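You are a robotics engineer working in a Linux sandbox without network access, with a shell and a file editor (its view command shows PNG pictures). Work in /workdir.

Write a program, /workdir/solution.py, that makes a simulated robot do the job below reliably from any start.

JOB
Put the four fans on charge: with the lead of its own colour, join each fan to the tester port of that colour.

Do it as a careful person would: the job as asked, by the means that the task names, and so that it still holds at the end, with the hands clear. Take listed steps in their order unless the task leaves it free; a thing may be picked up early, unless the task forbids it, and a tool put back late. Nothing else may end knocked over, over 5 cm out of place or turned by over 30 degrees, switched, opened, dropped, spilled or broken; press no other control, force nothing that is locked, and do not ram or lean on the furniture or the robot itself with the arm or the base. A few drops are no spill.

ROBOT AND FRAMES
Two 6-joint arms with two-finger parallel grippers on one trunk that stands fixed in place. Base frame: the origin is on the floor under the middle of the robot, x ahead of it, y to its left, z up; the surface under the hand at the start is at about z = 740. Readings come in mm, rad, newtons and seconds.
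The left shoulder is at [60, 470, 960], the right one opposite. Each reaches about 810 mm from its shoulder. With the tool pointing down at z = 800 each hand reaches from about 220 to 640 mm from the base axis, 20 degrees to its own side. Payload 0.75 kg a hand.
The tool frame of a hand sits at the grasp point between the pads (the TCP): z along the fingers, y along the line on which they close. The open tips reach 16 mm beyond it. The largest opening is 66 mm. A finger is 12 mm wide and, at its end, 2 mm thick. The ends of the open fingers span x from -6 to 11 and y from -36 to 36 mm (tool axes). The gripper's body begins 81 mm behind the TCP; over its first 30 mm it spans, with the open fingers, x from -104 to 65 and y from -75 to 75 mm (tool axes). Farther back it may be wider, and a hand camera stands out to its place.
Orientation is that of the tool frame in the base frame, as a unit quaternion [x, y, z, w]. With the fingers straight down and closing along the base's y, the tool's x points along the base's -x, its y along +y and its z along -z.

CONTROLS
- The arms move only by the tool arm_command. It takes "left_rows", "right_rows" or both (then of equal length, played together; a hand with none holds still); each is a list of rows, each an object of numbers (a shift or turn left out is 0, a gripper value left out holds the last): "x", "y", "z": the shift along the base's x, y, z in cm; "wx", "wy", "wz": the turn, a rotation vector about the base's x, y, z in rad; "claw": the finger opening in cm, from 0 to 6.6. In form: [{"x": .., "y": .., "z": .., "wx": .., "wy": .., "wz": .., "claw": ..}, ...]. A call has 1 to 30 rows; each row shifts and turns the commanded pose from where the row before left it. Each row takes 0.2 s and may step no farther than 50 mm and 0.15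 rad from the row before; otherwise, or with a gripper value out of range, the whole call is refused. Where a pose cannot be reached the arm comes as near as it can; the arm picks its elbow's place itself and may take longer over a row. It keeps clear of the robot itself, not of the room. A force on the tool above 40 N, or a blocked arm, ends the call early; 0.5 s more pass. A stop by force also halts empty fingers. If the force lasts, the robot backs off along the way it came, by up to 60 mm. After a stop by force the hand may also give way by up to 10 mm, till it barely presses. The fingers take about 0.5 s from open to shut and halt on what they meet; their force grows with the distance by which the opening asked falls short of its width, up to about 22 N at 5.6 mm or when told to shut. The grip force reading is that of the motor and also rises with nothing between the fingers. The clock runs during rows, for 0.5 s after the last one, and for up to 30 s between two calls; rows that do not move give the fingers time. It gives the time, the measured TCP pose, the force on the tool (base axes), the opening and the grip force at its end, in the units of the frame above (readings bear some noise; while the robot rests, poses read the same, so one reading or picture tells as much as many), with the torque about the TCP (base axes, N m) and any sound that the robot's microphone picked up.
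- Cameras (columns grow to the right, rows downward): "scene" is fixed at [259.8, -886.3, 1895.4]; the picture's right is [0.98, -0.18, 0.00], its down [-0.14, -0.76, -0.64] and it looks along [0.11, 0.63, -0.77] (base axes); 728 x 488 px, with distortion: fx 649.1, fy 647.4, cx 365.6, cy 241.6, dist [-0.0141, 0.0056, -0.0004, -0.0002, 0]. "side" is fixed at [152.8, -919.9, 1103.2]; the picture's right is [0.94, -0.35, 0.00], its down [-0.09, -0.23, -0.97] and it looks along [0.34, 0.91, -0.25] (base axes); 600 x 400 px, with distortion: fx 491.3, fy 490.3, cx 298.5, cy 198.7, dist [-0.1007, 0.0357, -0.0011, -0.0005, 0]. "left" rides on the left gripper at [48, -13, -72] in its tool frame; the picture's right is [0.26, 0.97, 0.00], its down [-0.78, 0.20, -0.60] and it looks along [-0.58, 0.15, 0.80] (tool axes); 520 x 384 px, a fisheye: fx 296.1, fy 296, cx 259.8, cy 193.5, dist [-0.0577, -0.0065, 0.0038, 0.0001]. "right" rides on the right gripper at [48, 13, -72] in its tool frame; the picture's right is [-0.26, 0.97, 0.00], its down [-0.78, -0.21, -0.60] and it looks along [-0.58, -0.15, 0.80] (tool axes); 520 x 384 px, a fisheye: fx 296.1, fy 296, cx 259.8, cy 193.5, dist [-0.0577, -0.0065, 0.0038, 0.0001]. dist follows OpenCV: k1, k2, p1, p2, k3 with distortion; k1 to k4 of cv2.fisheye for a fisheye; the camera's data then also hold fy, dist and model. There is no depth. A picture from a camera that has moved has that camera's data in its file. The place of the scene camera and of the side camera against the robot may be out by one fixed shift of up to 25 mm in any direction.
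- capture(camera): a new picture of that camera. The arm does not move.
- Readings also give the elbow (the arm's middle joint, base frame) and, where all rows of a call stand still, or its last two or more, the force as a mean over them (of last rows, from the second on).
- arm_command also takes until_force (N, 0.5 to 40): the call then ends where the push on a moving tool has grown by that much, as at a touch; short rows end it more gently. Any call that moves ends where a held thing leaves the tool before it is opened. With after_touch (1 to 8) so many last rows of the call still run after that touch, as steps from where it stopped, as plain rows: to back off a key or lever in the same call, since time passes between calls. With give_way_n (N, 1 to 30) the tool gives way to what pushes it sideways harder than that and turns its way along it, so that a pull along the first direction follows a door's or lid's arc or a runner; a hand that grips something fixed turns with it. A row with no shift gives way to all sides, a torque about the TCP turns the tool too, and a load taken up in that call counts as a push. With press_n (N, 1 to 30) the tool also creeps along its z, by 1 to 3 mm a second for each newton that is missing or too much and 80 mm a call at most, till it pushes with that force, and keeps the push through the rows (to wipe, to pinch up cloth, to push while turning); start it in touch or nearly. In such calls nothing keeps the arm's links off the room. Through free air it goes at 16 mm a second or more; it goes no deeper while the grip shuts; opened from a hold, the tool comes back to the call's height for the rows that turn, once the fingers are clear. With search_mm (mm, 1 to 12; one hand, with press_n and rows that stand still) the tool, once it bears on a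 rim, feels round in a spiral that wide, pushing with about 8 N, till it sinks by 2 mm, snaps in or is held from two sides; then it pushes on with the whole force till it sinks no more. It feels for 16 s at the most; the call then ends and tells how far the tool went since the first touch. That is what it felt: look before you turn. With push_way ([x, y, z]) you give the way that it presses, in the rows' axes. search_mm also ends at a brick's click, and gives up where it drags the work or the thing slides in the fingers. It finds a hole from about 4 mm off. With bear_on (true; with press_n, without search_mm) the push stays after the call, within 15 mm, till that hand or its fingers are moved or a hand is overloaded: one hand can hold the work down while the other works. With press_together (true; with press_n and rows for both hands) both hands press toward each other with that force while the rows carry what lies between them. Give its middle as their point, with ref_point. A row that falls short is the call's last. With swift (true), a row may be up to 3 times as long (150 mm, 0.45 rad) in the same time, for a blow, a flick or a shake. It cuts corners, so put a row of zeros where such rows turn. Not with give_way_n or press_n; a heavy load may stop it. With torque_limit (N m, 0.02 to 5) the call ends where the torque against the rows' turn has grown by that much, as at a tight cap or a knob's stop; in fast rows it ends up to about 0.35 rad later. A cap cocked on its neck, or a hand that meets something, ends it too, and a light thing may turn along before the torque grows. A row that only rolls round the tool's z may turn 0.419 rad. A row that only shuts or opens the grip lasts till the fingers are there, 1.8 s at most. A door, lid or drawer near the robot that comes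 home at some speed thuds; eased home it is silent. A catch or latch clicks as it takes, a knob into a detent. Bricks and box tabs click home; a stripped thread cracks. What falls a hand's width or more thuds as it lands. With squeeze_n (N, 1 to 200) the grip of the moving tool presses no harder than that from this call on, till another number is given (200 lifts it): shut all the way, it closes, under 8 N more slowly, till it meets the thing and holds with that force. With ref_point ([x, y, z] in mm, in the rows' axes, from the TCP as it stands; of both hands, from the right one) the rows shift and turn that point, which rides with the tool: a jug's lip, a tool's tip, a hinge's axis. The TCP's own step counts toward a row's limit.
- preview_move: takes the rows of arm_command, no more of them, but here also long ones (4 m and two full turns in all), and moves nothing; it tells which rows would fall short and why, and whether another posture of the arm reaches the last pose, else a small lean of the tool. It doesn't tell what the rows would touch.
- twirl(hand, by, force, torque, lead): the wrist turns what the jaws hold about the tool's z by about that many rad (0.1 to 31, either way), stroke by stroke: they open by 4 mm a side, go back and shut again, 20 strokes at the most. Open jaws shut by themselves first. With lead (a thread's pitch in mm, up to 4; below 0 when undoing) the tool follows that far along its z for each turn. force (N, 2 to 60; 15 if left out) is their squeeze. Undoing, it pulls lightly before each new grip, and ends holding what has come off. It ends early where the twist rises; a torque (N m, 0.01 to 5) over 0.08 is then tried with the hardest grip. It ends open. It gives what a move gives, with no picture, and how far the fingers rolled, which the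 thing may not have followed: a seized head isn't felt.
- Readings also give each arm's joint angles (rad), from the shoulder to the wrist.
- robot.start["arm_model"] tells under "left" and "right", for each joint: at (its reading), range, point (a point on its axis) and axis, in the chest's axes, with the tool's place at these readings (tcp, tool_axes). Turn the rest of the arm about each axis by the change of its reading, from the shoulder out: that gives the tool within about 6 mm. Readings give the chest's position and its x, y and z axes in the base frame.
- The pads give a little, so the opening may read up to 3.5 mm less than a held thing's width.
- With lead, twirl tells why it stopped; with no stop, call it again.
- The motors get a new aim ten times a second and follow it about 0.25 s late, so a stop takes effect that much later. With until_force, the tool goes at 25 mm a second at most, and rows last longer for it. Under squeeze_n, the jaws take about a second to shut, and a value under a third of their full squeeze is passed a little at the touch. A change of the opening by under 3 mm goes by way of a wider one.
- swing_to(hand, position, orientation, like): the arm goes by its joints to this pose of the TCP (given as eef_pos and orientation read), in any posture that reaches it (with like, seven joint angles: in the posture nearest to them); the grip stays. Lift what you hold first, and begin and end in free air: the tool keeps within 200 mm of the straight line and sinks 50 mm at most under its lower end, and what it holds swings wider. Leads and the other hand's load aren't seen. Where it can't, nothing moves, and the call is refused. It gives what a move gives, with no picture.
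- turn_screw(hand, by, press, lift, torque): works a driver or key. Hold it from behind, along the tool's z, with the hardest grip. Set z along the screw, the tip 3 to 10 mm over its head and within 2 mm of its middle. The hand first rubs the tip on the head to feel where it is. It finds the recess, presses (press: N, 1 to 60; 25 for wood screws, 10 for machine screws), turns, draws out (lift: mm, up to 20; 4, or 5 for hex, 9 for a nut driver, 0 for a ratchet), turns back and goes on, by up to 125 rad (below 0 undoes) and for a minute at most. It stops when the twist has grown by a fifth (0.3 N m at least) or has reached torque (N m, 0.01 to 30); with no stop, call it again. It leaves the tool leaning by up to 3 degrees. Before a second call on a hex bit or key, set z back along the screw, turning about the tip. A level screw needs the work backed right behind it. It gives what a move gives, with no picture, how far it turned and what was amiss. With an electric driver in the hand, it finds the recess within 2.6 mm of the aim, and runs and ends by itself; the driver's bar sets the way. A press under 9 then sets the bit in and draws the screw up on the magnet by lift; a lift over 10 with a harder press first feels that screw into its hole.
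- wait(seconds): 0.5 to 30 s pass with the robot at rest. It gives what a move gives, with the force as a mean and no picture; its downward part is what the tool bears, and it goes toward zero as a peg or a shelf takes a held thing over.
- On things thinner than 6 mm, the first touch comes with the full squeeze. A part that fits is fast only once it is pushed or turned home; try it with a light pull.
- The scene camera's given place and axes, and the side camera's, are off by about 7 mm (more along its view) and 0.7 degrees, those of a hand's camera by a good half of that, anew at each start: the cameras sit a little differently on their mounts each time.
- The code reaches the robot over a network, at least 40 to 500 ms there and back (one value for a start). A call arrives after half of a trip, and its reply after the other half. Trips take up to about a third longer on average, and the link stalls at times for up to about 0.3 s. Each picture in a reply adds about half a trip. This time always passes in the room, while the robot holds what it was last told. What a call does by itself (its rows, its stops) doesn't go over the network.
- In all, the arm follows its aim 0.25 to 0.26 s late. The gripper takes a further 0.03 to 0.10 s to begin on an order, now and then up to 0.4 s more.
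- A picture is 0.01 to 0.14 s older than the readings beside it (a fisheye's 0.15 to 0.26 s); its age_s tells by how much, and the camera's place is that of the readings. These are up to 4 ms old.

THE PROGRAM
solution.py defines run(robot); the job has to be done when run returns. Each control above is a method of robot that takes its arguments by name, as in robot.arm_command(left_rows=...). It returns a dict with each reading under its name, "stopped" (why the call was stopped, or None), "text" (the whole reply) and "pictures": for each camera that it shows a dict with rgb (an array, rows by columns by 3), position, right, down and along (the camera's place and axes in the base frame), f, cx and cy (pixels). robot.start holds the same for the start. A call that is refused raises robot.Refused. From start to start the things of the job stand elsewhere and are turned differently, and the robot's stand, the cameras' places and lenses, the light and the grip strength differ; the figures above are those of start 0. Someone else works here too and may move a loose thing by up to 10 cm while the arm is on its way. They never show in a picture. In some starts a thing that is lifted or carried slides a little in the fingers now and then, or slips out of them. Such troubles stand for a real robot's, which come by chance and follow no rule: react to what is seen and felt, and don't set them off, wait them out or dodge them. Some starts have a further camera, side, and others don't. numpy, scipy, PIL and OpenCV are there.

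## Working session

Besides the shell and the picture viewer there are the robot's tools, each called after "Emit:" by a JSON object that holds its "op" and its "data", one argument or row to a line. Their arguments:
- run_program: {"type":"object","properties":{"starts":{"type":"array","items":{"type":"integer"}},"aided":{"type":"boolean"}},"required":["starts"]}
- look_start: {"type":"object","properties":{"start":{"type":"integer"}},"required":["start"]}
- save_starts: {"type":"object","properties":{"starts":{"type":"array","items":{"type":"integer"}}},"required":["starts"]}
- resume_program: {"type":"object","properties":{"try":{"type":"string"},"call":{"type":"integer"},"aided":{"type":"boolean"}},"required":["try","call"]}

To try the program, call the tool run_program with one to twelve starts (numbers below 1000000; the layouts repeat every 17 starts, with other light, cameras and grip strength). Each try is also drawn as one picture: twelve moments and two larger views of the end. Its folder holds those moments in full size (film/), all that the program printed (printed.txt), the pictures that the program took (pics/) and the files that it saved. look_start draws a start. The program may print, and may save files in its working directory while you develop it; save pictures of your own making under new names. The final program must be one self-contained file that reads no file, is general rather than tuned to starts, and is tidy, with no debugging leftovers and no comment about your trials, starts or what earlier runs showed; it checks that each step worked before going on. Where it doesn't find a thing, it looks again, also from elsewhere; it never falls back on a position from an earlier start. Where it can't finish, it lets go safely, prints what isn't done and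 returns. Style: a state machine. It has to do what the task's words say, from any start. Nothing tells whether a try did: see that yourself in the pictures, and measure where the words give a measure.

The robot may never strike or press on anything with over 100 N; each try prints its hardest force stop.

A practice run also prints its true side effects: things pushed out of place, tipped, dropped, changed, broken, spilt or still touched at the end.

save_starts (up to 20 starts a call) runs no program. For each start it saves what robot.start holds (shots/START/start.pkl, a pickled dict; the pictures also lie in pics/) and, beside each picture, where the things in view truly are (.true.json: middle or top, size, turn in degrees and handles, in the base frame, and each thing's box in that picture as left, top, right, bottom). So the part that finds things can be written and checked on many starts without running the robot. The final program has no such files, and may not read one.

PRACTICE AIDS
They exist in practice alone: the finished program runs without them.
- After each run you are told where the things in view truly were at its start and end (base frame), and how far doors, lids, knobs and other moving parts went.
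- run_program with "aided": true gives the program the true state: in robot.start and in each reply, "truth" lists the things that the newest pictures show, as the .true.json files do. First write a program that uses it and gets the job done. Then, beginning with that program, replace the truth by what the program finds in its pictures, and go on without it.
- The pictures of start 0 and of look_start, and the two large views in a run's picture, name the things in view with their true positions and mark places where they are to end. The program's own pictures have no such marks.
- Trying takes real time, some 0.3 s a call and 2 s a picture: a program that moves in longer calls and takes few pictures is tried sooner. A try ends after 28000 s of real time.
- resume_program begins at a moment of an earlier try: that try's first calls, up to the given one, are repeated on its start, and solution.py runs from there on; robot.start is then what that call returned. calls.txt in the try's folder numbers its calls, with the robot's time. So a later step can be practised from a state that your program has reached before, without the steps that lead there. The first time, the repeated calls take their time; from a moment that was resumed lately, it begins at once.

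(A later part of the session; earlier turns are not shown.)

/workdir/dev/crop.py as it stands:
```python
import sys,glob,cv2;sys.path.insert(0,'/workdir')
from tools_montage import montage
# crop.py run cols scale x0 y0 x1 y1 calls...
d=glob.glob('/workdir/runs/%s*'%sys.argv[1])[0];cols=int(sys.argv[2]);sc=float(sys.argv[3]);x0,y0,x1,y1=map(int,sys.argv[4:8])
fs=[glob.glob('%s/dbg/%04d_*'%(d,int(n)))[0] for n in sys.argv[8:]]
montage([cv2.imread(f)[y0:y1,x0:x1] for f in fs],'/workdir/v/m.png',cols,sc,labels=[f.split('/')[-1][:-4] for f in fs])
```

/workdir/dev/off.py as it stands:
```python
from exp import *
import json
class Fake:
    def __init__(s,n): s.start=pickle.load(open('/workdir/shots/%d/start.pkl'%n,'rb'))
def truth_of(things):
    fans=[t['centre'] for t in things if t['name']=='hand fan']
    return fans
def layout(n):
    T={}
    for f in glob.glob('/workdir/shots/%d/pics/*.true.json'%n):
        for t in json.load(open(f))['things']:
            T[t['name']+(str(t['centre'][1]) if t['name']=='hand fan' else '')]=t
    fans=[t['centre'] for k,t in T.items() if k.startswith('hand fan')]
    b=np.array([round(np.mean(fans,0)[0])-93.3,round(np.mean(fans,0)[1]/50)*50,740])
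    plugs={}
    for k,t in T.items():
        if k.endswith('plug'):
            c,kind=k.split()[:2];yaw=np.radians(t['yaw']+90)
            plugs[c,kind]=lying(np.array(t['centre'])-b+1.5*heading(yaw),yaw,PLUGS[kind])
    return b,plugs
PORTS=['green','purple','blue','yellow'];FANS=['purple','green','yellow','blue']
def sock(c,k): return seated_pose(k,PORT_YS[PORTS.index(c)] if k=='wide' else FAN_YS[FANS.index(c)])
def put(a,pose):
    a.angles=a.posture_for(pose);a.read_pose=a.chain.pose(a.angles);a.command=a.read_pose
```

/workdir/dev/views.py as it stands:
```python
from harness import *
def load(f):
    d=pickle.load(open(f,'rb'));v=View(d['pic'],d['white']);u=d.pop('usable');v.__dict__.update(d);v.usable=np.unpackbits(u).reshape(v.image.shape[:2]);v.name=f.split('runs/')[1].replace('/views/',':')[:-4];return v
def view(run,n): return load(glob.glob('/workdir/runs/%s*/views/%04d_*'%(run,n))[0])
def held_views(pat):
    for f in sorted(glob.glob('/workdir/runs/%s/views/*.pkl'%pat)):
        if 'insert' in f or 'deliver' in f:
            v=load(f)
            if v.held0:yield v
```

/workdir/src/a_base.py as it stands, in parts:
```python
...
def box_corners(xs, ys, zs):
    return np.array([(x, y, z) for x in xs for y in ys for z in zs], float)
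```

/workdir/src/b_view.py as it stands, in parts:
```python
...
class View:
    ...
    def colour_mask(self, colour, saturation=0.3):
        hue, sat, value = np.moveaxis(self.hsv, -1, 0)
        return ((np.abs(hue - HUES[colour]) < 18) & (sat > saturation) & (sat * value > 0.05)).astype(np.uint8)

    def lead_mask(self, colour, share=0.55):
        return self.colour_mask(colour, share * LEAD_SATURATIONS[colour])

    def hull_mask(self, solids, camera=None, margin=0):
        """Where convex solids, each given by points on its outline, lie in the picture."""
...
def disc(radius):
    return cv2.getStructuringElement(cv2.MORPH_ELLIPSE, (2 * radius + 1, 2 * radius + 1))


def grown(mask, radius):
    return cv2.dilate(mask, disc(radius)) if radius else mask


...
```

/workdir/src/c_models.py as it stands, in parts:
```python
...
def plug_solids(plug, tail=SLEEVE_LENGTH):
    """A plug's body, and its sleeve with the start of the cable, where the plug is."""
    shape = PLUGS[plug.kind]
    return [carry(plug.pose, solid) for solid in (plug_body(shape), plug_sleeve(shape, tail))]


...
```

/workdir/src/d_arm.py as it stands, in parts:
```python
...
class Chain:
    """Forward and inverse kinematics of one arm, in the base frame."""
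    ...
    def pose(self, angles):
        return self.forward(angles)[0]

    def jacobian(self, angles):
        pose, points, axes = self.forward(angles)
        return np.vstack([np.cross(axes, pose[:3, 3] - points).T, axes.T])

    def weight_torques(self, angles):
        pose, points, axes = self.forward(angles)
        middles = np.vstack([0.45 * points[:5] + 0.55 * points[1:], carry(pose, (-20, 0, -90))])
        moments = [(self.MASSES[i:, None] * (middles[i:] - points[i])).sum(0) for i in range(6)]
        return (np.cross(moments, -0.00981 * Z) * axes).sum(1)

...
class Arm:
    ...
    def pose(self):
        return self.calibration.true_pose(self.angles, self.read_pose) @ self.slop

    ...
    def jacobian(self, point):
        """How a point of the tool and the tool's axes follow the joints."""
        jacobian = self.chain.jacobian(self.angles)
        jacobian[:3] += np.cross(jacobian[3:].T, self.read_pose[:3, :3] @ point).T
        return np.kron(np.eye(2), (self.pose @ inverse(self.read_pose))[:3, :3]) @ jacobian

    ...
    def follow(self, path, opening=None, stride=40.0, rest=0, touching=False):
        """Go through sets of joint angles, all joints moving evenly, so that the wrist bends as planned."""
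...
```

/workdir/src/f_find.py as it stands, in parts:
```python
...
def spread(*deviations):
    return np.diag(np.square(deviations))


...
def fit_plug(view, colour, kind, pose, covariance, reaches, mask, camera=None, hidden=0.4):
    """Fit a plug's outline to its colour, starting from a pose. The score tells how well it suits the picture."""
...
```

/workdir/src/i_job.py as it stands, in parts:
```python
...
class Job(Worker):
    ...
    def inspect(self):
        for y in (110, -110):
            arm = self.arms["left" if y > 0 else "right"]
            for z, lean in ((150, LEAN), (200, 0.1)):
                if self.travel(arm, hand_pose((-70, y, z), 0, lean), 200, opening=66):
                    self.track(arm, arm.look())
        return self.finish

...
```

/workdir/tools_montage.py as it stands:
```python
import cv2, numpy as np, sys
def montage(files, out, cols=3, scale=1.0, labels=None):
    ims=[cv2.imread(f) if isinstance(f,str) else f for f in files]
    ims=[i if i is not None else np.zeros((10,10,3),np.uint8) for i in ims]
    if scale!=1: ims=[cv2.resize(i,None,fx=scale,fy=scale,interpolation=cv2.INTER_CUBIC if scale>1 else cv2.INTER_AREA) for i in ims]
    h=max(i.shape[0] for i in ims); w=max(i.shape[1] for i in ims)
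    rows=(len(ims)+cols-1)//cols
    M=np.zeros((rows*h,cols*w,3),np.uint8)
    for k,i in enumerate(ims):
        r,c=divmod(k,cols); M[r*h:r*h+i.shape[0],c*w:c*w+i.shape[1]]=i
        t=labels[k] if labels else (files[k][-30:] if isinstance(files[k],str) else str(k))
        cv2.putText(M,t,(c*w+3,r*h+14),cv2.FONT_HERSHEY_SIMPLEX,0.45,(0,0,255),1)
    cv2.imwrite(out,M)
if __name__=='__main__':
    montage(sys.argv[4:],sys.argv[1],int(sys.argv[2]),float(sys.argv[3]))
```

View /workdir/v/m.png

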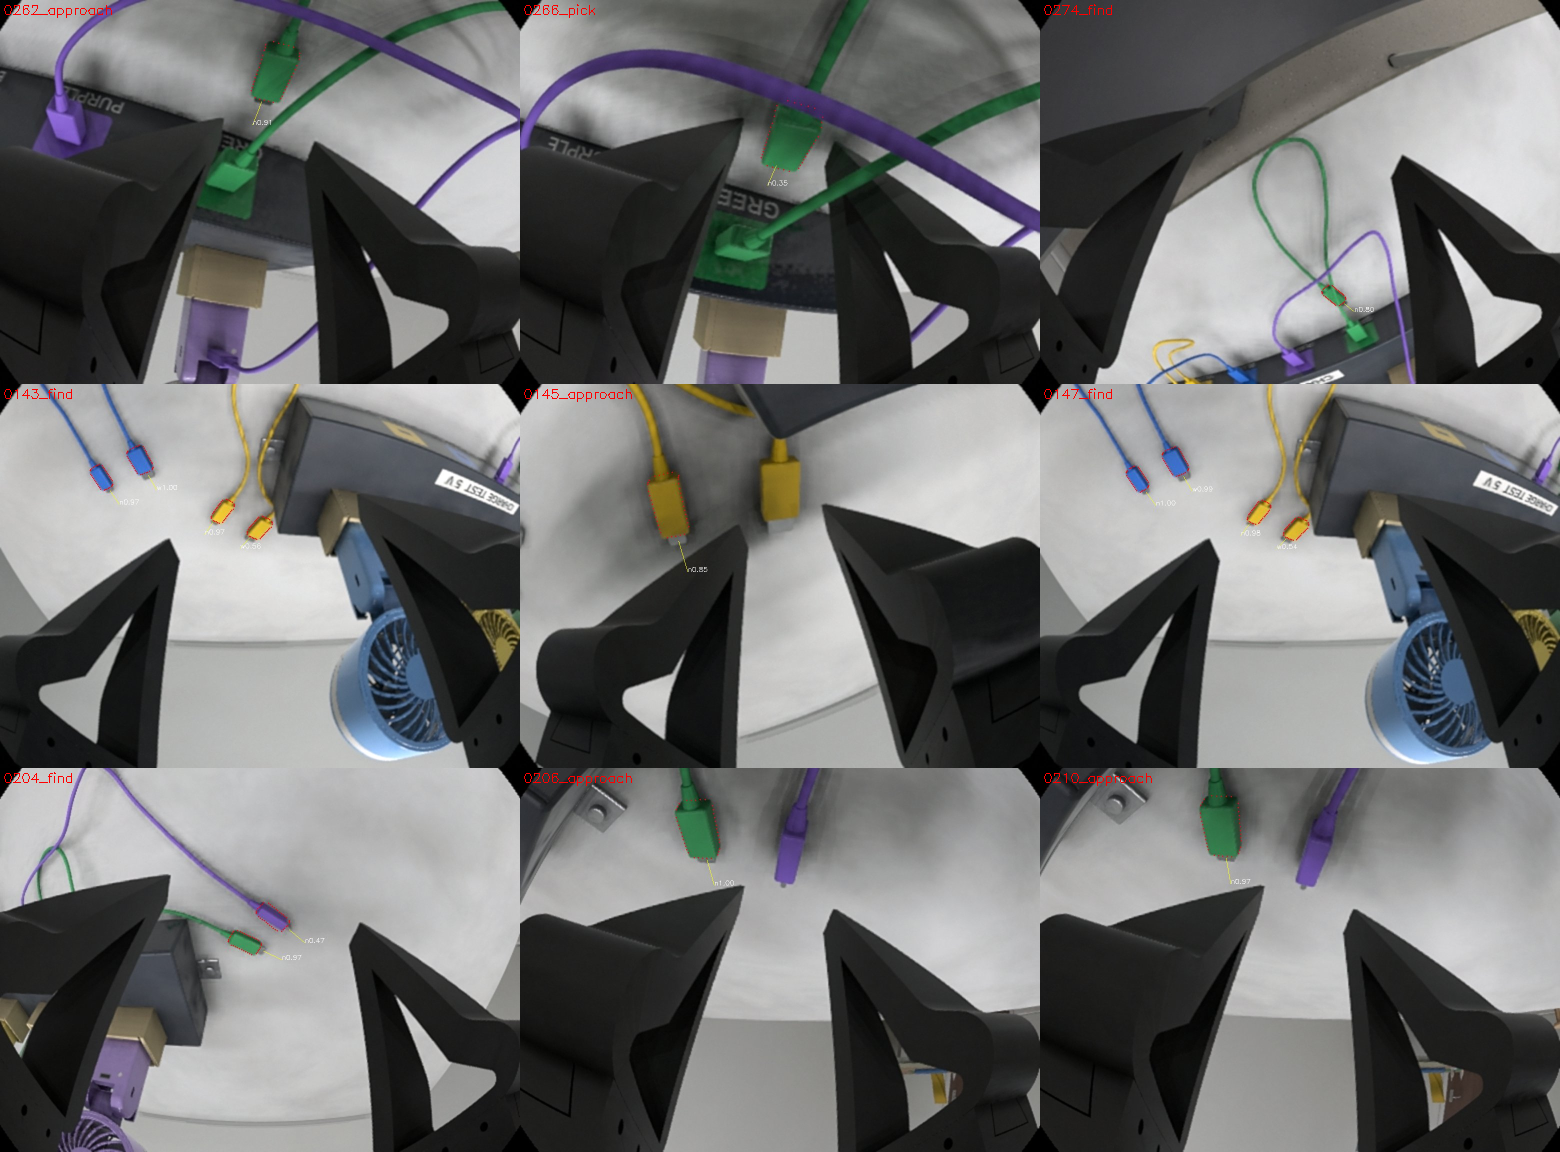

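```bash
cd /workdir
cat > dev/t23.py <<'E'
from off import *
ch={1:Chain(Fake(0).start,'left'),-1:Chain(Fake(0).start,'right')}
rows=[]
for i,f in enumerate(sorted(glob.glob('/workdir/runs/02[6-9]_*/follow.txt'))):
    d=np.loadtxt(f)
    for r in d: rows.append(np.r_[i,r])
D=np.array(rows);print(D.shape)
run,sg,q0,tg,aim,got=D[:,0],D[:,1],D[:,2:8],D[:,8:14],D[:,14:20],D[:,20:26];stride,rest=D[:,26],D[:,27]
tau=np.array([ch[int(s)].weight_torques(q) for s,q in zip(sg,got)])
lag=aim-got;dq=tg-q0
ok=(np.abs(lag).max(1)<0.12)&(got[:,4]>0.25)
np.set_printoptions(precision=4)
print('miss now rms',(tg-got)[ok].std(0))
for j in range(6):
    s=np.clip(dq[:,j]/0.02,-1,1)
    for name,cols in (('c+s',[np.ones(len(s)),s]),('+tau',[np.ones(len(s)),s,tau[:,j]]),('+s*tau',[np.ones(len(s)),s,tau[:,j],s*np.abs(tau[:,j])])):
        A=np.array(cols).T[ok];b=lag[ok,j];x=np.linalg.lstsq(A,b,rcond=None)[0];r=b-A@x
        g=(run*2+(sg>0))[ok];r2=r.copy()
        for k in np.unique(g): r2[g==k]-=r[g==k].mean()
        print(j,name,x,'rms %.4f'%r.std(),'per arm %.4f'%r2.std(),'tau',tau[ok,j].min().round(2),tau[ok,j].max().round(2))
E
cd dev && python t23.py
```

```text
(796, 28)
miss now rms [0.0065 0.0083 0.02   0.0147 0.0138 0.0153]
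0 c+s [0.0024 0.0017] rms 0.0064 per arm 0.0060 tau 0.0 0.0
0 +tau [0.0024 0.0017 0.    ] rms 0.0064 per arm 0.0060 tau 0.0 0.0
0 +s*tau [0.0024 0.0017 0.     0.    ] rms 0.0064 per arm 0.0060 tau 0.0 0.0
1 c+s [0.0017 0.0192] rms 0.0087 per arm 0.0074 tau 2.89 10.79
1 +tau [ 0.014   0.0205 -0.0017] rms 0.0081 per arm 0.0065 tau 2.89 10.79
1 +s*tau [ 0.0094  0.0112 -0.0012  0.0012] rms 0.0078 per arm 0.0064 tau 2.89 10.79
2 c+s [-0.0163  0.0151] rms 0.0155 per arm 0.0151 tau 1.62 4.61
2 +tau [-0.0263  0.0149  0.0027] rms 0.0154 per arm 0.0149 tau 1.62 4.61
2 +s*tau [-0.0239 -0.0131  0.0019  0.0073] rms 0.0150 per arm 0.0146 tau 1.62 4.61
3 c+s [0.     0.0007] rms 0.0152 per arm 0.0142 tau -0.35 0.66
3 +tau [-0.0076  0.0022  0.0426] rms 0.0116 per arm 0.0110 tau -0.35 0.66
3 +s*tau [-0.0077  0.003   0.0426 -0.0031] rms 0.0116 per arm 0.0110 tau -0.35 0.66
4 c+s [0.0027 0.0046] rms 0.0133 per arm 0.0128 tau -0.56 0.64
4 +tau [0.0023 0.0045 0.0097] rms 0.0131 per arm 0.0126 tau -0.56 0.64
4 +s*tau [0.0024 0.0027 0.0096 0.0085] rms 0.0131 per arm 0.0126 tau -0.56 0.64
5 c+s [ 0.0001 -0.0003] rms 0.0139 per arm 0.0131 tau -0.01 0.04
5 +tau [-0.0015 -0.0004  0.4355] rms 0.0134 per arm 0.0129 tau -0.01 0.04
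5 +s*tau [-0.0015 -0.001   0.4143  0.11  ] rms 0.0134 per arm 0.0129 tau -0.01 0.04
```

```bash
cd /workdir/dev && cat >> t23.py <<'E'
print()
for j in range(6):
    print('joint',j)
    edges=[-3,-.5,-.2,-.05,-.01,.01,.05,.2,.5,3]
    for r_ in (0,1):
        print('  rest',r_,' '.join('%6.1f±%4.1f(%3d)'%(1000*np.median(lag[m,j]),1000*1.48*np.median(np.abs(lag[m,j]-np.median(lag[m,j]))),m.sum()) if m.sum()>3 else ' '*16 for a,b in zip(edges,edges[1:]) for m in [ok&(dq[:,j]>a)&(dq[:,j]<=b)&(rest==r_)]))
E
python t23.py | tail -19
```

```text
joint 0
  rest 0    4.5± 6.0( 10)                                     -7.1± 3.6( 39)    1.9± 3.3(126)    2.5± 4.8( 47)    2.0± 3.3( 22)                                  
  rest 1    7.1± 6.5( 77)    3.8± 4.5( 59)   -3.3± 4.0( 70)    1.8± 6.8( 23)    0.9± 6.7( 89)    0.1± 5.1( 12)    7.6± 4.5( 55)    4.5± 6.4( 76)    6.8± 6.1( 55)
joint 1
  rest 0  -12.4± 2.3(  8)  -13.9± 1.2(  4)  -21.8± 5.8(149)  -27.6± 6.7( 10)                    19.1±10.8( 19)   23.2± 8.7( 53)                                  
  rest 1  -11.2± 4.8( 83)  -15.8± 5.3( 59)  -18.4± 6.1( 46)  -16.5±17.7(  6)                    19.2± 5.4( 28)   20.4± 6.6( 90)   19.6± 8.1(133)   22.3± 8.1( 68)
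joint 2
  rest 0                                    -34.1± 7.0(  9)  -30.7± 6.3( 60)  -19.5± 9.9( 69)  -10.2± 7.0( 64)  -13.7± 7.7( 32)                    20.0± 6.8( 10)
  rest 1  -31.8±15.6( 71)  -22.8±10.5( 65)  -28.4±11.6( 76)  -28.5±12.1( 20)  -17.4± 9.4( 28)   -5.4± 7.4( 24)   -5.2±10.6( 81)    1.1±13.4( 55)   14.9±13.3( 96)
joint 3
  rest 0                                      7.9±19.5( 19)   14.0±15.5( 35)    1.0±10.2( 59)   11.8± 8.6( 73)   16.8± 9.0( 54)    2.5±14.1(  4)                 
  rest 1    6.0± 7.5( 45)   10.3±14.1( 33)    2.9±18.7( 95)  -13.2± 5.5( 62)  -12.4± 5.2(110)   -2.9±14.4( 40)   -8.4± 8.6( 37)   -7.3± 7.5( 37)   -8.7± 4.8( 57)
joint 4
  rest 0                                    -11.4±19.2( 36)    1.2± 9.5( 40)    7.0±16.1(  7)   14.1± 8.7( 14)   14.3± 8.8(146)                                  
  rest 1    2.2± 7.6( 33)   -1.6±12.3(145)    0.1±11.6(104)  -10.3± 9.4( 13)    4.8± 6.2( 12)   -3.6± 7.2( 12)    0.2± 9.0( 46)    3.0±10.5( 98)    0.9±12.3( 53)
joint 5
  rest 0    5.3± 5.8( 10)   -4.8±14.9(  7)  -12.5±11.4( 65)   -6.6± 7.6( 48)   -3.1± 7.5( 27)   -3.2±12.4( 67)   -7.9±17.5( 20)                                  
  rest 1    5.7± 8.1(102)   15.1±15.4( 35)   -0.4± 8.9( 88)   -0.0±10.0( 18)   10.9± 6.8( 50)    9.1± 7.4( 32)    0.7±20.5( 72)   -0.3±13.3( 58)   -2.2± 8.7( 61)
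```

```bash
cd /workdir/dev && cat >> t23.py <<'E'
print('TIME')
np.set_printoptions(precision=1)
for k in (2,7):
  for s_ in (1,):
    m=np.flatnonzero((run==k)&(sg==s_))
    for i in m[:34]:
        print(i,int(rest[i]),'lag',(1000*lag[i]).round(),'dq',dq[i].round(1),'q',got[i].round(1))
    print()
E
python t23.py | sed -n '/TIME/,$p' | head -38; grep -n "" ../runs/027_start47/calls.txt | sed -n 3,4p
```

```text
TIME
223 0 lag [ -4. -14.  17. -11. -15.   0.] dq [-0.7 -0.5  0.7 -0.  -0.2 -0.7] q [ 0.2 -0.4  1.9  0.   1.5  0.2]
225 1 lag [ -2.  20. -38.  10.   7. -11.] dq [ 1.1  0.7 -0.2 -0.7 -0.5  1.4] q [ 1.3  0.3  1.8 -0.7  1.   1.6]
226 1 lag [ -5.  19. -19.  17.   7. -13.] dq [-0.2  0.1  0.   0.  -0.2 -0.1] q [ 1.1  0.4  1.8 -0.7  0.8  1.6]
227 1 lag [  4. -17.  -5. -16.   2.  18.] dq [-0.4 -0.2  0.1  0.6  0.  -1.2] q [0.7 0.2 1.9 0.  0.9 0.3]
228 1 lag [ -1.  12. -21.   7.   5.  -1.] dq [ 0.3  0.4 -0.5 -0.3  0.3  1.3] q [ 1.1  0.6  1.3 -0.3  1.3  1.6]
229 1 lag [ 3. -9. 18. -7. -9.  5.] dq [-0.9 -0.9  0.6  0.4  0.2 -1.4] q [ 0.2 -0.3  1.9  0.1  1.5  0.2]
236 1 lag [ 13.  31.   0. -10. -18.   9.] dq [ 0.1  0.3  0.3  0.  -0.3 -0.1] q [ 0.2 -0.   2.2  0.1  1.3  0. ]
237 1 lag [  8.  21.  -3. -14.  -9.   7.] dq [ 0.   0.   0.   0.  -0.1 -0. ] q [0.8 0.3 1.7 0.1 1.4 0. ]
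238 1 lag [  6.  13.  -4. -11.  -5.   5.] dq [ 0.   0.   0.   0.  -0.1 -0. ] q [1.2 0.6 1.2 0.1 1.6 0. ]
239 1 lag [  2.  -7.  10. -12. -12.   9.] dq [-1.  -0.9  0.7 -0.  -0.1  0.2] q [ 0.2 -0.3  1.9  0.   1.5  0.2]
242 1 lag [  2.  24. -19.  12.   1. -11.] dq [ 0.7  0.8  0.1 -1.  -1.   1.6] q [ 0.9  0.5  2.  -0.9  0.5  1.8]
243 0 lag [ -1.  22. -29.   4.   3.  -1.] dq [-0.   0.1 -0.  -0.1 -0.   0.1] q [ 0.9  0.5  2.  -1.   0.5  1.9]
244 0 lag [  2. -13. -14.  19.   8. -17.] dq [ 0.  -0.1  0.   0.1  0.1 -0.1] q [ 0.9  0.5  2.  -0.9  0.5  1.8]
245 1 lag [  0.  17. -25.  23.   7. -20.] dq [ 0.1  0.1 -0.1  0.   0.   0. ] q [ 1.   0.6  1.9 -0.9  0.6  1.8]
246 0 lag [  3. -17. -23.  17.  20. -10.] dq [ 0.  -0.1  0.   0.1  0.1 -0.1] q [ 0.9  0.6  1.7 -0.6  0.7  1.4]
247 0 lag [  2. -20. -11.  15.  15.  -8.] dq [ 0.1 -0.1  0.1  0.   0.1 -0. ] q [ 0.9  0.4  1.7 -0.6  0.8  1.4]
248 1 lag [  3.  -6. -13.  62.   6. -56.] dq [-0.5 -0.2  0.7 -1.3 -0.6  0.9] q [ 0.4  0.3  2.4 -2.   0.2  2.3]
249 0 lag [  2.  26. -28.  50.   7. -42.] dq [-0.   0.1 -0.  -0.3  0.   0.3] q [ 0.4  0.4  2.4 -2.3  0.2  2.6]
250 0 lag [ 13.  30. -30.  71.   8. -56.] dq [ 0.   0.  -0.   0.2 -0.  -0.2] q [ 0.4  0.3  2.4 -2.2  0.2  2.6]
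251 0 lag [ 11.  29. -29.  67.  10. -57.] dq [ 0.   0.  -0.   0.1 -0.  -0.1] q [ 0.5  0.3  2.4 -2.2  0.2  2.6]
252 0 lag [10. -1. -8. -6. 16. 18.] dq [ 0.  -0.1  0.   0.6 -0.1 -0.6] q [ 0.4  0.2  2.4 -1.7  0.2  2. ]
253 1 lag [  5.  20. -21. -10.   3.  10.] dq [-0.1  0.2 -0.7  1.7  1.2 -2. ] q [0.4 0.4 1.7 0.1 1.4 0. ]
254 1 lag [ 6. -6. -5. 16.  3. -9.] dq [ 0.1 -0.1  0.8 -2.  -1.3  2.3] q [ 0.4  0.2  2.4 -2.   0.2  2.3]
255 0 lag [  4.  31. -28.  51.  11. -43.] dq [ 0.   0.1 -0.  -0.3  0.   0.3] q [ 0.4  0.3  2.4 -2.3  0.2  2.6]
256 0 lag [  9.  28. -25.  32.  10. -17.] dq [ 0.   0.  -0.   0.2  0.  -0.1] q [ 0.5  0.3  2.4 -2.2  0.2  2.6]
257 0 lag [ 11.  -2. -12.  51.   8. -37.] dq [ 0.  -0.1  0.   0.4 -0.1 -0.4] q [ 0.5  0.2  2.4 -2.1  0.2  2.4]
258 1 lag [ -0.  23. -22.  22.   2. -16.] dq [ 0.   0.1  0.  -0.1 -0.1  0.1] q [ 1.1  0.7  1.6 -0.8  0.7  1.7]
259 0 lag [  1. -26. -20.  21.  22. -18.] dq [ 0.  -0.1  0.   0.   0.1 -0.1] q [ 1.   0.7  1.4 -0.7  0.8  1.4]
260 0 lag [  2. -26. -13.  12.  17.  -4.] dq [ 0.1 -0.1  0.1  0.   0.1  0. ] q [ 1.   0.6  1.5 -0.6  0.8  1.4]
261 1 lag [  9. -13.  22. -10. -14.  10.] dq [-0.9 -0.9  0.5  0.7  0.7 -1.3] q [ 0.2 -0.3  1.9  0.1  1.5  0.2]
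328 1 lag [ 15.  19.  -1. -19.  -9.  16.] dq [ 0.3  0.4  0.2 -0.  -0.6 -0.1] q [0.5 0.1 2.1 0.1 1.  0. ]
329 1 lag [ -4.  19. -29.  11.   2.  -3.] dq [ 0.3  0.5 -0.3 -0.6  0.1  2.2] q [ 0.8  0.6  1.8 -0.6  1.1  2.3]
330 0 lag [ -9.  17. -26.  13. -10.  -8.] dq [-0.   0.  -0.  -0.  -0.1  0. ] q [ 0.8  0.6  1.8 -0.6  1.   2.3]
331 0 lag [ -2. -19. -20.  15.  -4.  -8.] dq [ 0.  -0.1 -0.   0.   0.1 -0.1] q [ 0.8  0.6  1.8 -0.6  1.1  2.3]


3:3 7.0 s arm_command
4:4 7.3 s capture
```

```bash
cd /workdir/dev && cat > t24.py <<'E'
exec(open('t23.py').read().split("print('miss now")[0])
np.set_printoptions(precision=4)
J=np.array([ch[int(s)].jacobian(q) for s,q in zip(sg,got)])
def tiperr(r): e=np.einsum('nij,nj->ni',J[ok],r); return 'xyz rms',np.sqrt((e[:,:3]**2).mean(0)).round(1),'p98',np.percentile(np.abs(e[:,:3]),98,axis=0).round(1),'rot',np.sqrt((e[:,3:]**2).mean(0)).round(3)
print('now',*tiperr((tg-got)[ok]))
def feats(name,j):
    one=np.ones(len(D));s=np.clip(dq[:,j]/0.02,-1,1)
    f={'cs':[one,s],'cst':[one,s,tau[:,j]],'cstt':[one,s,tau[:,j],tau[:,1]],'q':[one,s,tau[:,j],got[:,1]],'qq':[one,s,tau[:,j],got[:,1],got[:,2]],
       'big':[one,s,tau[:,j],np.tanh(dq[:,j]/.5)],'bigq':[one,s,tau[:,j],np.tanh(dq[:,j]/.5),got[:,1]],
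       'all':[one,s,np.tanh(dq[:,j]/.5),*tau[:,1:5].T,*got.T]}[name]
    return np.array(f).T[ok]
for name in ('cs','cst','cstt','q','qq','big','bigq','all'):
    R=[]
    for j in range(6):
        A=feats(name,j);b=lag[ok,j];x=np.linalg.lstsq(A,b,rcond=None)[0];R.append(b-A@x)
        if name in('q',):print('   ',j,x)
    R=np.array(R).T;print(name,(1000*R.std(0)).round(1),*tiperr(R))
    g=(run*2+(sg>0))[ok];R2=R.copy()
    for k in np.unique(g):
        m=0
        for i in np.flatnonzero(g==k): R2[i]=R[i]-m;m=m+0.25*R2[i]
    print('  +learn',(1000*R2.std(0)).round(1),*tiperr(R2))
E
python t24.py
```

```text
(796, 28)
now xyz rms [3.  2.2 6.4] p98 [ 8.   5.4 15.3] rot [0.012 0.011 0.007]
cs [ 6.4  8.7 15.5 15.2 13.3 13.9] xyz rms [2. 2. 5.] p98 [ 4.8  4.5 12.6] rot [0.011 0.009 0.007]
  +learn [ 5.9  7.6 15.4 13.6 12.9 12.7] xyz rms [2.3 2.1 4.8] p98 [ 5.4  4.9 11.8] rot [0.011 0.009 0.008]
cst [ 6.4  8.1 15.4 11.6 13.1 13.4] xyz rms [2.4 2.1 4.3] p98 [ 5.7  4.8 10.8] rot [0.009 0.008 0.008]
  +learn [ 5.9  6.7 15.2 10.3 12.8 12.8] xyz rms [2.6 2.1 3.9] p98 [6.5 5.1 9.5] rot [0.008 0.008 0.008]
cstt [ 6.   8.1 10.6 11.6  9.4 13.1] xyz rms [1.8 1.8 2.7] p98 [4.4 4.  6.6] rot [0.008 0.007 0.007]
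  +learn [ 5.4  6.7 10.6 10.3  8.9 12.3] xyz rms [2.  1.8 2.1] p98 [5.  4.2 4.9] rot [0.007 0.007 0.007]
    0 [ 0.0057  0.0031  0.     -0.008 ]
    1 [ 0.0189  0.0203 -0.0027  0.0058]
    2 [-0.0005  0.0087 -0.0003 -0.0339]
    3 [-0.0094  0.0024  0.0402  0.0052]
    4 [-0.0081  0.0051  0.016   0.0245]
    5 [ 0.0033  0.0005  0.4881 -0.0118]
q [ 5.7  8.  10.4 11.5  9.3 12.7] xyz rms [1.8 1.7 2.8] p98 [4.4 3.8 6.5] rot [0.007 0.007 0.007]
  +learn [ 5.2  6.7 10.5 10.2  8.9 11.9] xyz rms [2.  1.7 2.1] p98 [5.1 4.1 4.8] rot [0.007 0.007 0.007]
qq [ 5.3  8.  10.2 10.   9.3 12.1] xyz rms [1.7 1.6 2.6] p98 [4.3 3.7 6.3] rot [0.007 0.006 0.006]
  +learn [ 4.9  6.7 10.3  9.4  8.9 11.6] xyz rms [1.9 1.6 2. ] p98 [5.1 3.9 4.5] rot [0.007 0.006 0.006]
big [ 6.2  8.  14.7 11.6 13.  13.2] xyz rms [2.5 2.1 4.1] p98 [ 6.   4.6 10.1] rot [0.009 0.008 0.008]
  +learn [ 5.6  6.7 14.1 10.3 12.8 12.4] xyz rms [2.7 2.1 3.6] p98 [6.5 4.6 9.2] rot [0.009 0.009 0.007]
bigq [ 5.7  8.  10.4 11.5  9.3 12.7] xyz rms [1.8 1.7 2.7] p98 [4.5 3.8 6.6] rot [0.007 0.007 0.007]
  +learn [ 5.2  6.7 10.5 10.2  8.9 11.9] xyz rms [2.  1.7 2.1] p98 [5.  4.1 4.9] rot [0.007 0.007 0.007]
all [3.8 7.5 9.7 6.8 8.1 8.3] xyz rms [1.5 1.4 2.4] p98 [3.8 3.2 5.7] rot [0.006 0.006 0.004]
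  +learn [3.5 6.3 9.8 6.5 8.  8.1] xyz rms [1.6 1.3 1.9] p98 [4.4 3.1 4.6] rot [0.005 0.006 0.005]
```

```bash
cd /workdir/dev && cat > t25.py <<'E'
exec(open('t24.py').read().split("def feats")[0])
Rt=np.array([ch[int(s)].pose(q)[:3,:3] for s,q in zip(sg,got)])
B=np.array([np.linalg.inv(j)@np.block([[np.eye(3),np.zeros((3,3))],[np.zeros((3,3)),r]]) for j,r in zip(J,Rt)])
g=(run*2+(sg>0)).astype(int);ks=list(np.unique(g));idx=np.flatnonzero(ok)
def fit(usec,per):
    nf=3;n=6*nf+6*(len(ks) if per else 1);A=np.zeros((len(idx),6,n))
    for r,i in enumerate(idx):
        for j in range(6): A[r,j,j*nf:(j+1)*nf]=(usec,np.clip(dq[i,j]/0.02,-1,1),tau[i,j] if 0<j<5 else 0)
        k=ks.index(g[i]) if per else 0;A[r,:,6*nf+6*k:6*nf+6*k+6]=B[i]
    A=A.reshape(-1,n);b=lag[idx].ravel();w=np.ones(len(b))
    for _ in range(5):
        x=np.linalg.lstsq(A*w[:,None],b*w,rcond=None)[0];r=b-A@x;w=1/np.sqrt(1+(r/.008)**2)
    R=r.reshape(-1,6);print('const',usec,'per',per,(1000*R.std(0)).round(1),'mad',(1480*np.median(np.abs(R),0)).round(1),*tiperr(R));print(x[:18].reshape(6,3).T)
    print((x[18:].reshape(-1,6)*(1,1,1,1000,1000,1000)).round(1))
fit(0,0);fit(1,0);fit(0,1)
E
python t25.py
```

```text
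(796, 28)
now xyz rms [3.  2.2 6.4] p98 [ 8.   5.4 15.3] rot [0.012 0.011 0.007]
const 0 per 0 [ 5.5  7.6 14.2 12.5 12.6 12.5] mad [ 6.6  6.6 12.1 13.5 14.1 12.6] xyz rms [1.9 1.7 4.3] p98 [ 4.4  3.7 11.4] rot [0.011 0.008 0.006]
[[ 0.     -0.     -0.      0.      0.      0.    ]
 [ 0.0025  0.0191  0.0123  0.0001  0.0034  0.    ]
 [ 0.     -0.0007 -0.0037  0.0102 -0.0008  0.    ]]
[[ 0.3  1.  -2.2 -2.1  6.4  0.4]]
const 1 per 0 [ 4.8  7.4 11.7 11.5 12.3 12.7] mad [ 4.2  6.2  9.2  7.7 13.4 11.4] xyz rms [1.9 1.7 3. ] p98 [4.5 4.  7.6] rot [0.007 0.008 0.007]
[[ 0.0064  0.0024 -0.0205 -0.0124  0.0091  0.0072]
 [ 0.0019  0.0198  0.0116  0.0021  0.0034  0.0012]
 [-0.     -0.0022  0.0027  0.0239 -0.0101 -0.    ]]
[[ 1.   0.5 -5.5  1.3 12.2  0.3]]
const 0 per 1 [2.9 5.6 8.  4.1 5.5 5.4] mad [2.7 4.3 5.1 3.4 4.7 5.1] xyz rms [1.2 1.1 1.7] p98 [3.2 2.6 4.4] rot [0.003 0.004 0.003]
[[ 0.     -0.     -0.      0.     -0.      0.    ]
 [ 0.0033  0.0194  0.0093  0.0028  0.004   0.0035]
 [-0.     -0.0029 -0.0015 -0.0069 -0.0049  0.    ]]
[[  0.5   0.2  -8.1  17.4  12.9   0.7]
 [ -0.4   0.2  -7.5 -13.5  17.4  -2.8]
 [  0.    0.3  -9.1  15.1  15.2   2.6]
 [  0.5  -0.4  -6.7 -12.7  11.1  -1.9]
 [  0.1   0.3  -9.2  16.6  15.8  -0.8]
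 [  0.2  -0.6  -7.6 -13.9  13.4  -1.8]
 [  1.1   1.4 -11.4  21.3  14.2  -0.9]
 [ -0.3   0.2  -5.4  -8.8  15.1  -3.2]
 [  0.6   0.3 -11.3  18.7  16.5  -0.8]
 [  0.1   0.3  -5.5 -11.3  14.6   0.8]
 [  1.    1.1  -6.7  14.2  11.2  -0.2]
 [ -0.8  -0.1  -7.6 -13.3  16.7   2.3]]
```

```bash
cd /workdir && python dev/crop.py 027_start34 2 0.6 0 0 1040 768 297 299 302 304
```

```text
(no output)
```

View /workdir/v/m.png

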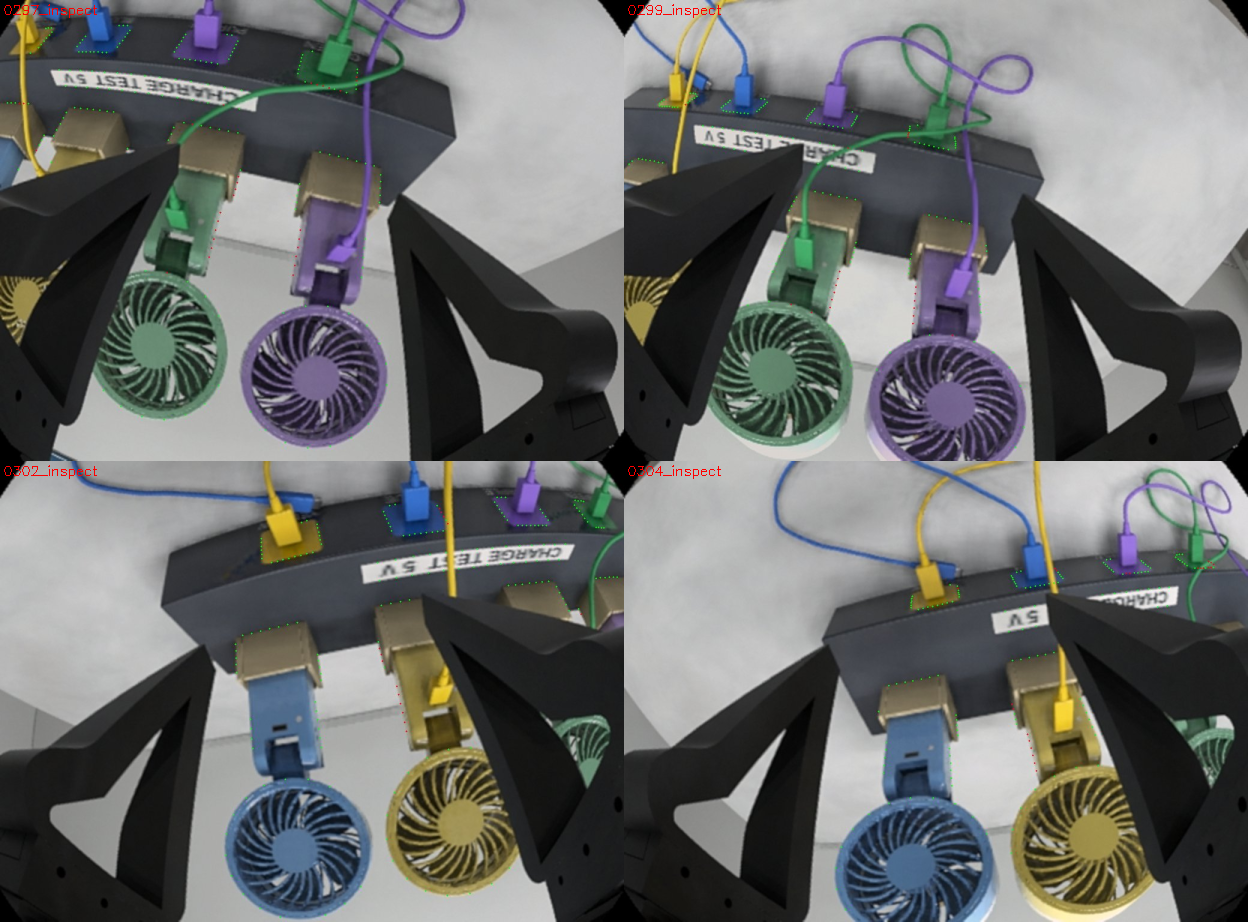

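```bash
cd /workdir/dev && cat > t26.py <<'E'
from views import *
from off import sock
for f in sorted(glob.glob('/workdir/runs/02[67]*/views/*inspect.pkl')):
    v=load(f)
    if v.pose[2,3]<240: continue
    s=v.name+' eye%s '%v.pose[:3,3].round()
    for kind in PLUGS:
        for c in HUES:
            p=Plug(c,kind,sock(c,kind))
            if p.pose[1,3]*v.pose[1,3]<0: continue
            body,sl=(v.hull_mask([x]) for x in plug_solids(p))
            body=cv2.erode(body,disc(1));vis=(body&v.usable).sum()/body.sum();body&=v.usable
            chroma=v.hsv[...,1]*v.hsv[...,2]*v.colour_mask(c,.1)
            if kind=='narrow':
                y=p.pose[1,3]
                face=v.hull_mask([box_corners(HANDLE_XS[:1],(y-17,y+17),(100,145))])&v.usable&(1-grown(body|sl,3))
                s+='| %sn v%.1f %.2f/%.2f sat %.2f/%.2f '%(c[0],vis,np.median(chroma[body>0]),np.median(chroma[face>0]),np.median(v.hsv[body>0,1]),np.median(v.hsv[face>0,1]))
            else:
                r=fit_plug(v,c,kind,p.pose,spread(1.5,1,1,.02,.04,.04),(3,2),v.lead_mask(c))
                s+='| %sw v%.1f fill %.2f s%.2f dx%.1f '%(c[0],vis,v.lead_mask(c)[body>0].mean(),r.score,r.pose[0,3]+14)
    print(s)
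E
python t26.py 2>&1 | grep -v Warn
```

```text
026_start0:0440_inspect eye[-124.   99.  282.] | gw v1.0 fill 0.99 s0.38 dx-0.5 | pw v1.0 fill 0.18 s0.00 dx0.2 | gn v1.0 0.45/0.14 sat 0.59/0.25 | pn v1.0 0.52/0.17 sat 0.51/0.30 
026_start0:0445_inspect eye[-123.  -94.  283.] | bw v1.0 fill 0.92 s0.42 dx-1.3 | yw v1.0 fill 1.00 s0.60 dx0.3 | bn v1.0 0.74/0.26 sat 0.74/0.45 | yn v0.8 0.99/0.35 sat 0.82/0.52 
026_start27:0431_inspect eye[-116.   94.  276.] | gw v1.0 fill 0.10 s0.00 dx0.0 | pw v1.0 fill 0.98 s0.44 dx1.6 | gn v1.0 0.47/0.14 sat 0.60/0.27 | pn v1.0 0.53/0.18 sat 0.51/0.31 
026_start27:0436_inspect eye[-118.  -97.  281.] | bw v1.0 fill 0.83 s0.14 dx0.2 | yw v1.0 fill 1.00 s0.57 dx1.6 | bn v1.0 0.77/0.28 sat 0.73/0.46 | yn v1.0 0.84/0.36 sat 0.71/0.53 
027_start34:0299_inspect eye[-124.  103.  288.] | gw v1.0 fill 1.00 s0.56 dx0.0 | pw v1.0 fill 1.00 s0.43 dx-0.6 | gn v1.0 0.50/0.16 sat 0.58/0.26 | pn v1.0 0.51/0.20 sat 0.48/0.30 
027_start34:0304_inspect eye[-120.  -99.  285.] | bw v1.0 fill 0.98 s0.46 dx0.7 | yw v1.0 fill 0.99 s0.63 dx0.7 | bn v1.0 0.33/0.32 sat 0.43/0.43 | yn v1.0 0.96/0.37 sat 0.78/0.51 
027_start38:0331_inspect eye[-115.   98.  279.] | gw v1.0 fill 0.99 s0.46 dx0.4 | pw v1.0 fill 0.99 s0.37 dx1.9 | gn v1.0 0.48/0.15 sat 0.60/0.26 | pn v1.0 0.21/0.21 sat 0.28/0.29 
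027_start38:0336_inspect eye[-122.  -97.  275.] | bw v1.0 fill 0.81 s0.11 dx0.7 | yw v1.0 fill 1.00 s0.62 dx1.0 | bn v1.0 0.83/0.31 sat 0.75/0.44 | yn v1.0 1.08/0.39 sat 0.83/0.51 
027_start39:0365_inspect eye[-126.   94.  286.] | gw v1.0 fill 1.00 s0.65 dx-0.3 | pw v1.0 fill 0.99 s0.32 dx1.4 | gn v1.0 0.14/0.14 sat 0.24/0.25 | pn v1.0 0.53/0.16 sat 0.52/0.31 
027_start39:0370_inspect eye[-119. -100.  282.] | bw v1.0 fill 0.99 s0.34 dx0.4 | yw v1.0 fill 0.37 s0.00 dx-0.0 | bn v1.0 0.85/0.28 sat 0.73/0.45 | yn v1.0 1.11/0.33 sat 0.82/0.49 
027_start41:0430_inspect eye[-125.   95.  286.] | gw v1.0 fill 0.99 s0.53 dx0.5 | pw v1.0 fill 1.00 s0.43 dx0.7 | gn v1.0 0.47/0.15 sat 0.60/0.27 | pn v1.0 0.53/0.19 sat 0.52/0.31 
027_start43:0390_inspect eye[-115.   96.  279.] | gw v1.0 fill 0.99 s0.57 dx0.2 | pw v1.0 fill 1.00 s0.37 dx0.9 | gn v1.0 0.19/0.19 sat 0.25/0.25 | pn v1.0 0.59/0.21 sat 0.52/0.30 
027_start43:0395_inspect eye[-114.  -94.  272.] | bw v1.0 fill 0.59 s0.02 dx3.3 | yw v1.0 fill 0.99 s0.62 dx1.0 | bn v1.0 0.81/0.30 sat 0.74/0.44 | yn v1.0 1.00/0.40 sat 0.81/0.51 
027_start47:0334_inspect eye[-117.   95.  287.] | gw v1.0 fill 0.99 s0.50 dx-0.3 | pw v1.0 fill 1.00 s0.37 dx1.2 | gn v1.0 0.52/0.16 sat 0.59/0.27 | pn v1.0 0.58/0.20 sat 0.51/0.31 
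027_start47:0339_inspect eye[-124.  -94.  285.] | bw v1.0 fill 1.00 s0.34 dx0.5 | yw v1.0 fill 1.00 s0.63 dx-0.2 | bn v1.0 0.87/0.33 sat 0.73/0.45 | yn v1.0 1.09/0.40 sat 0.78/0.51 
```

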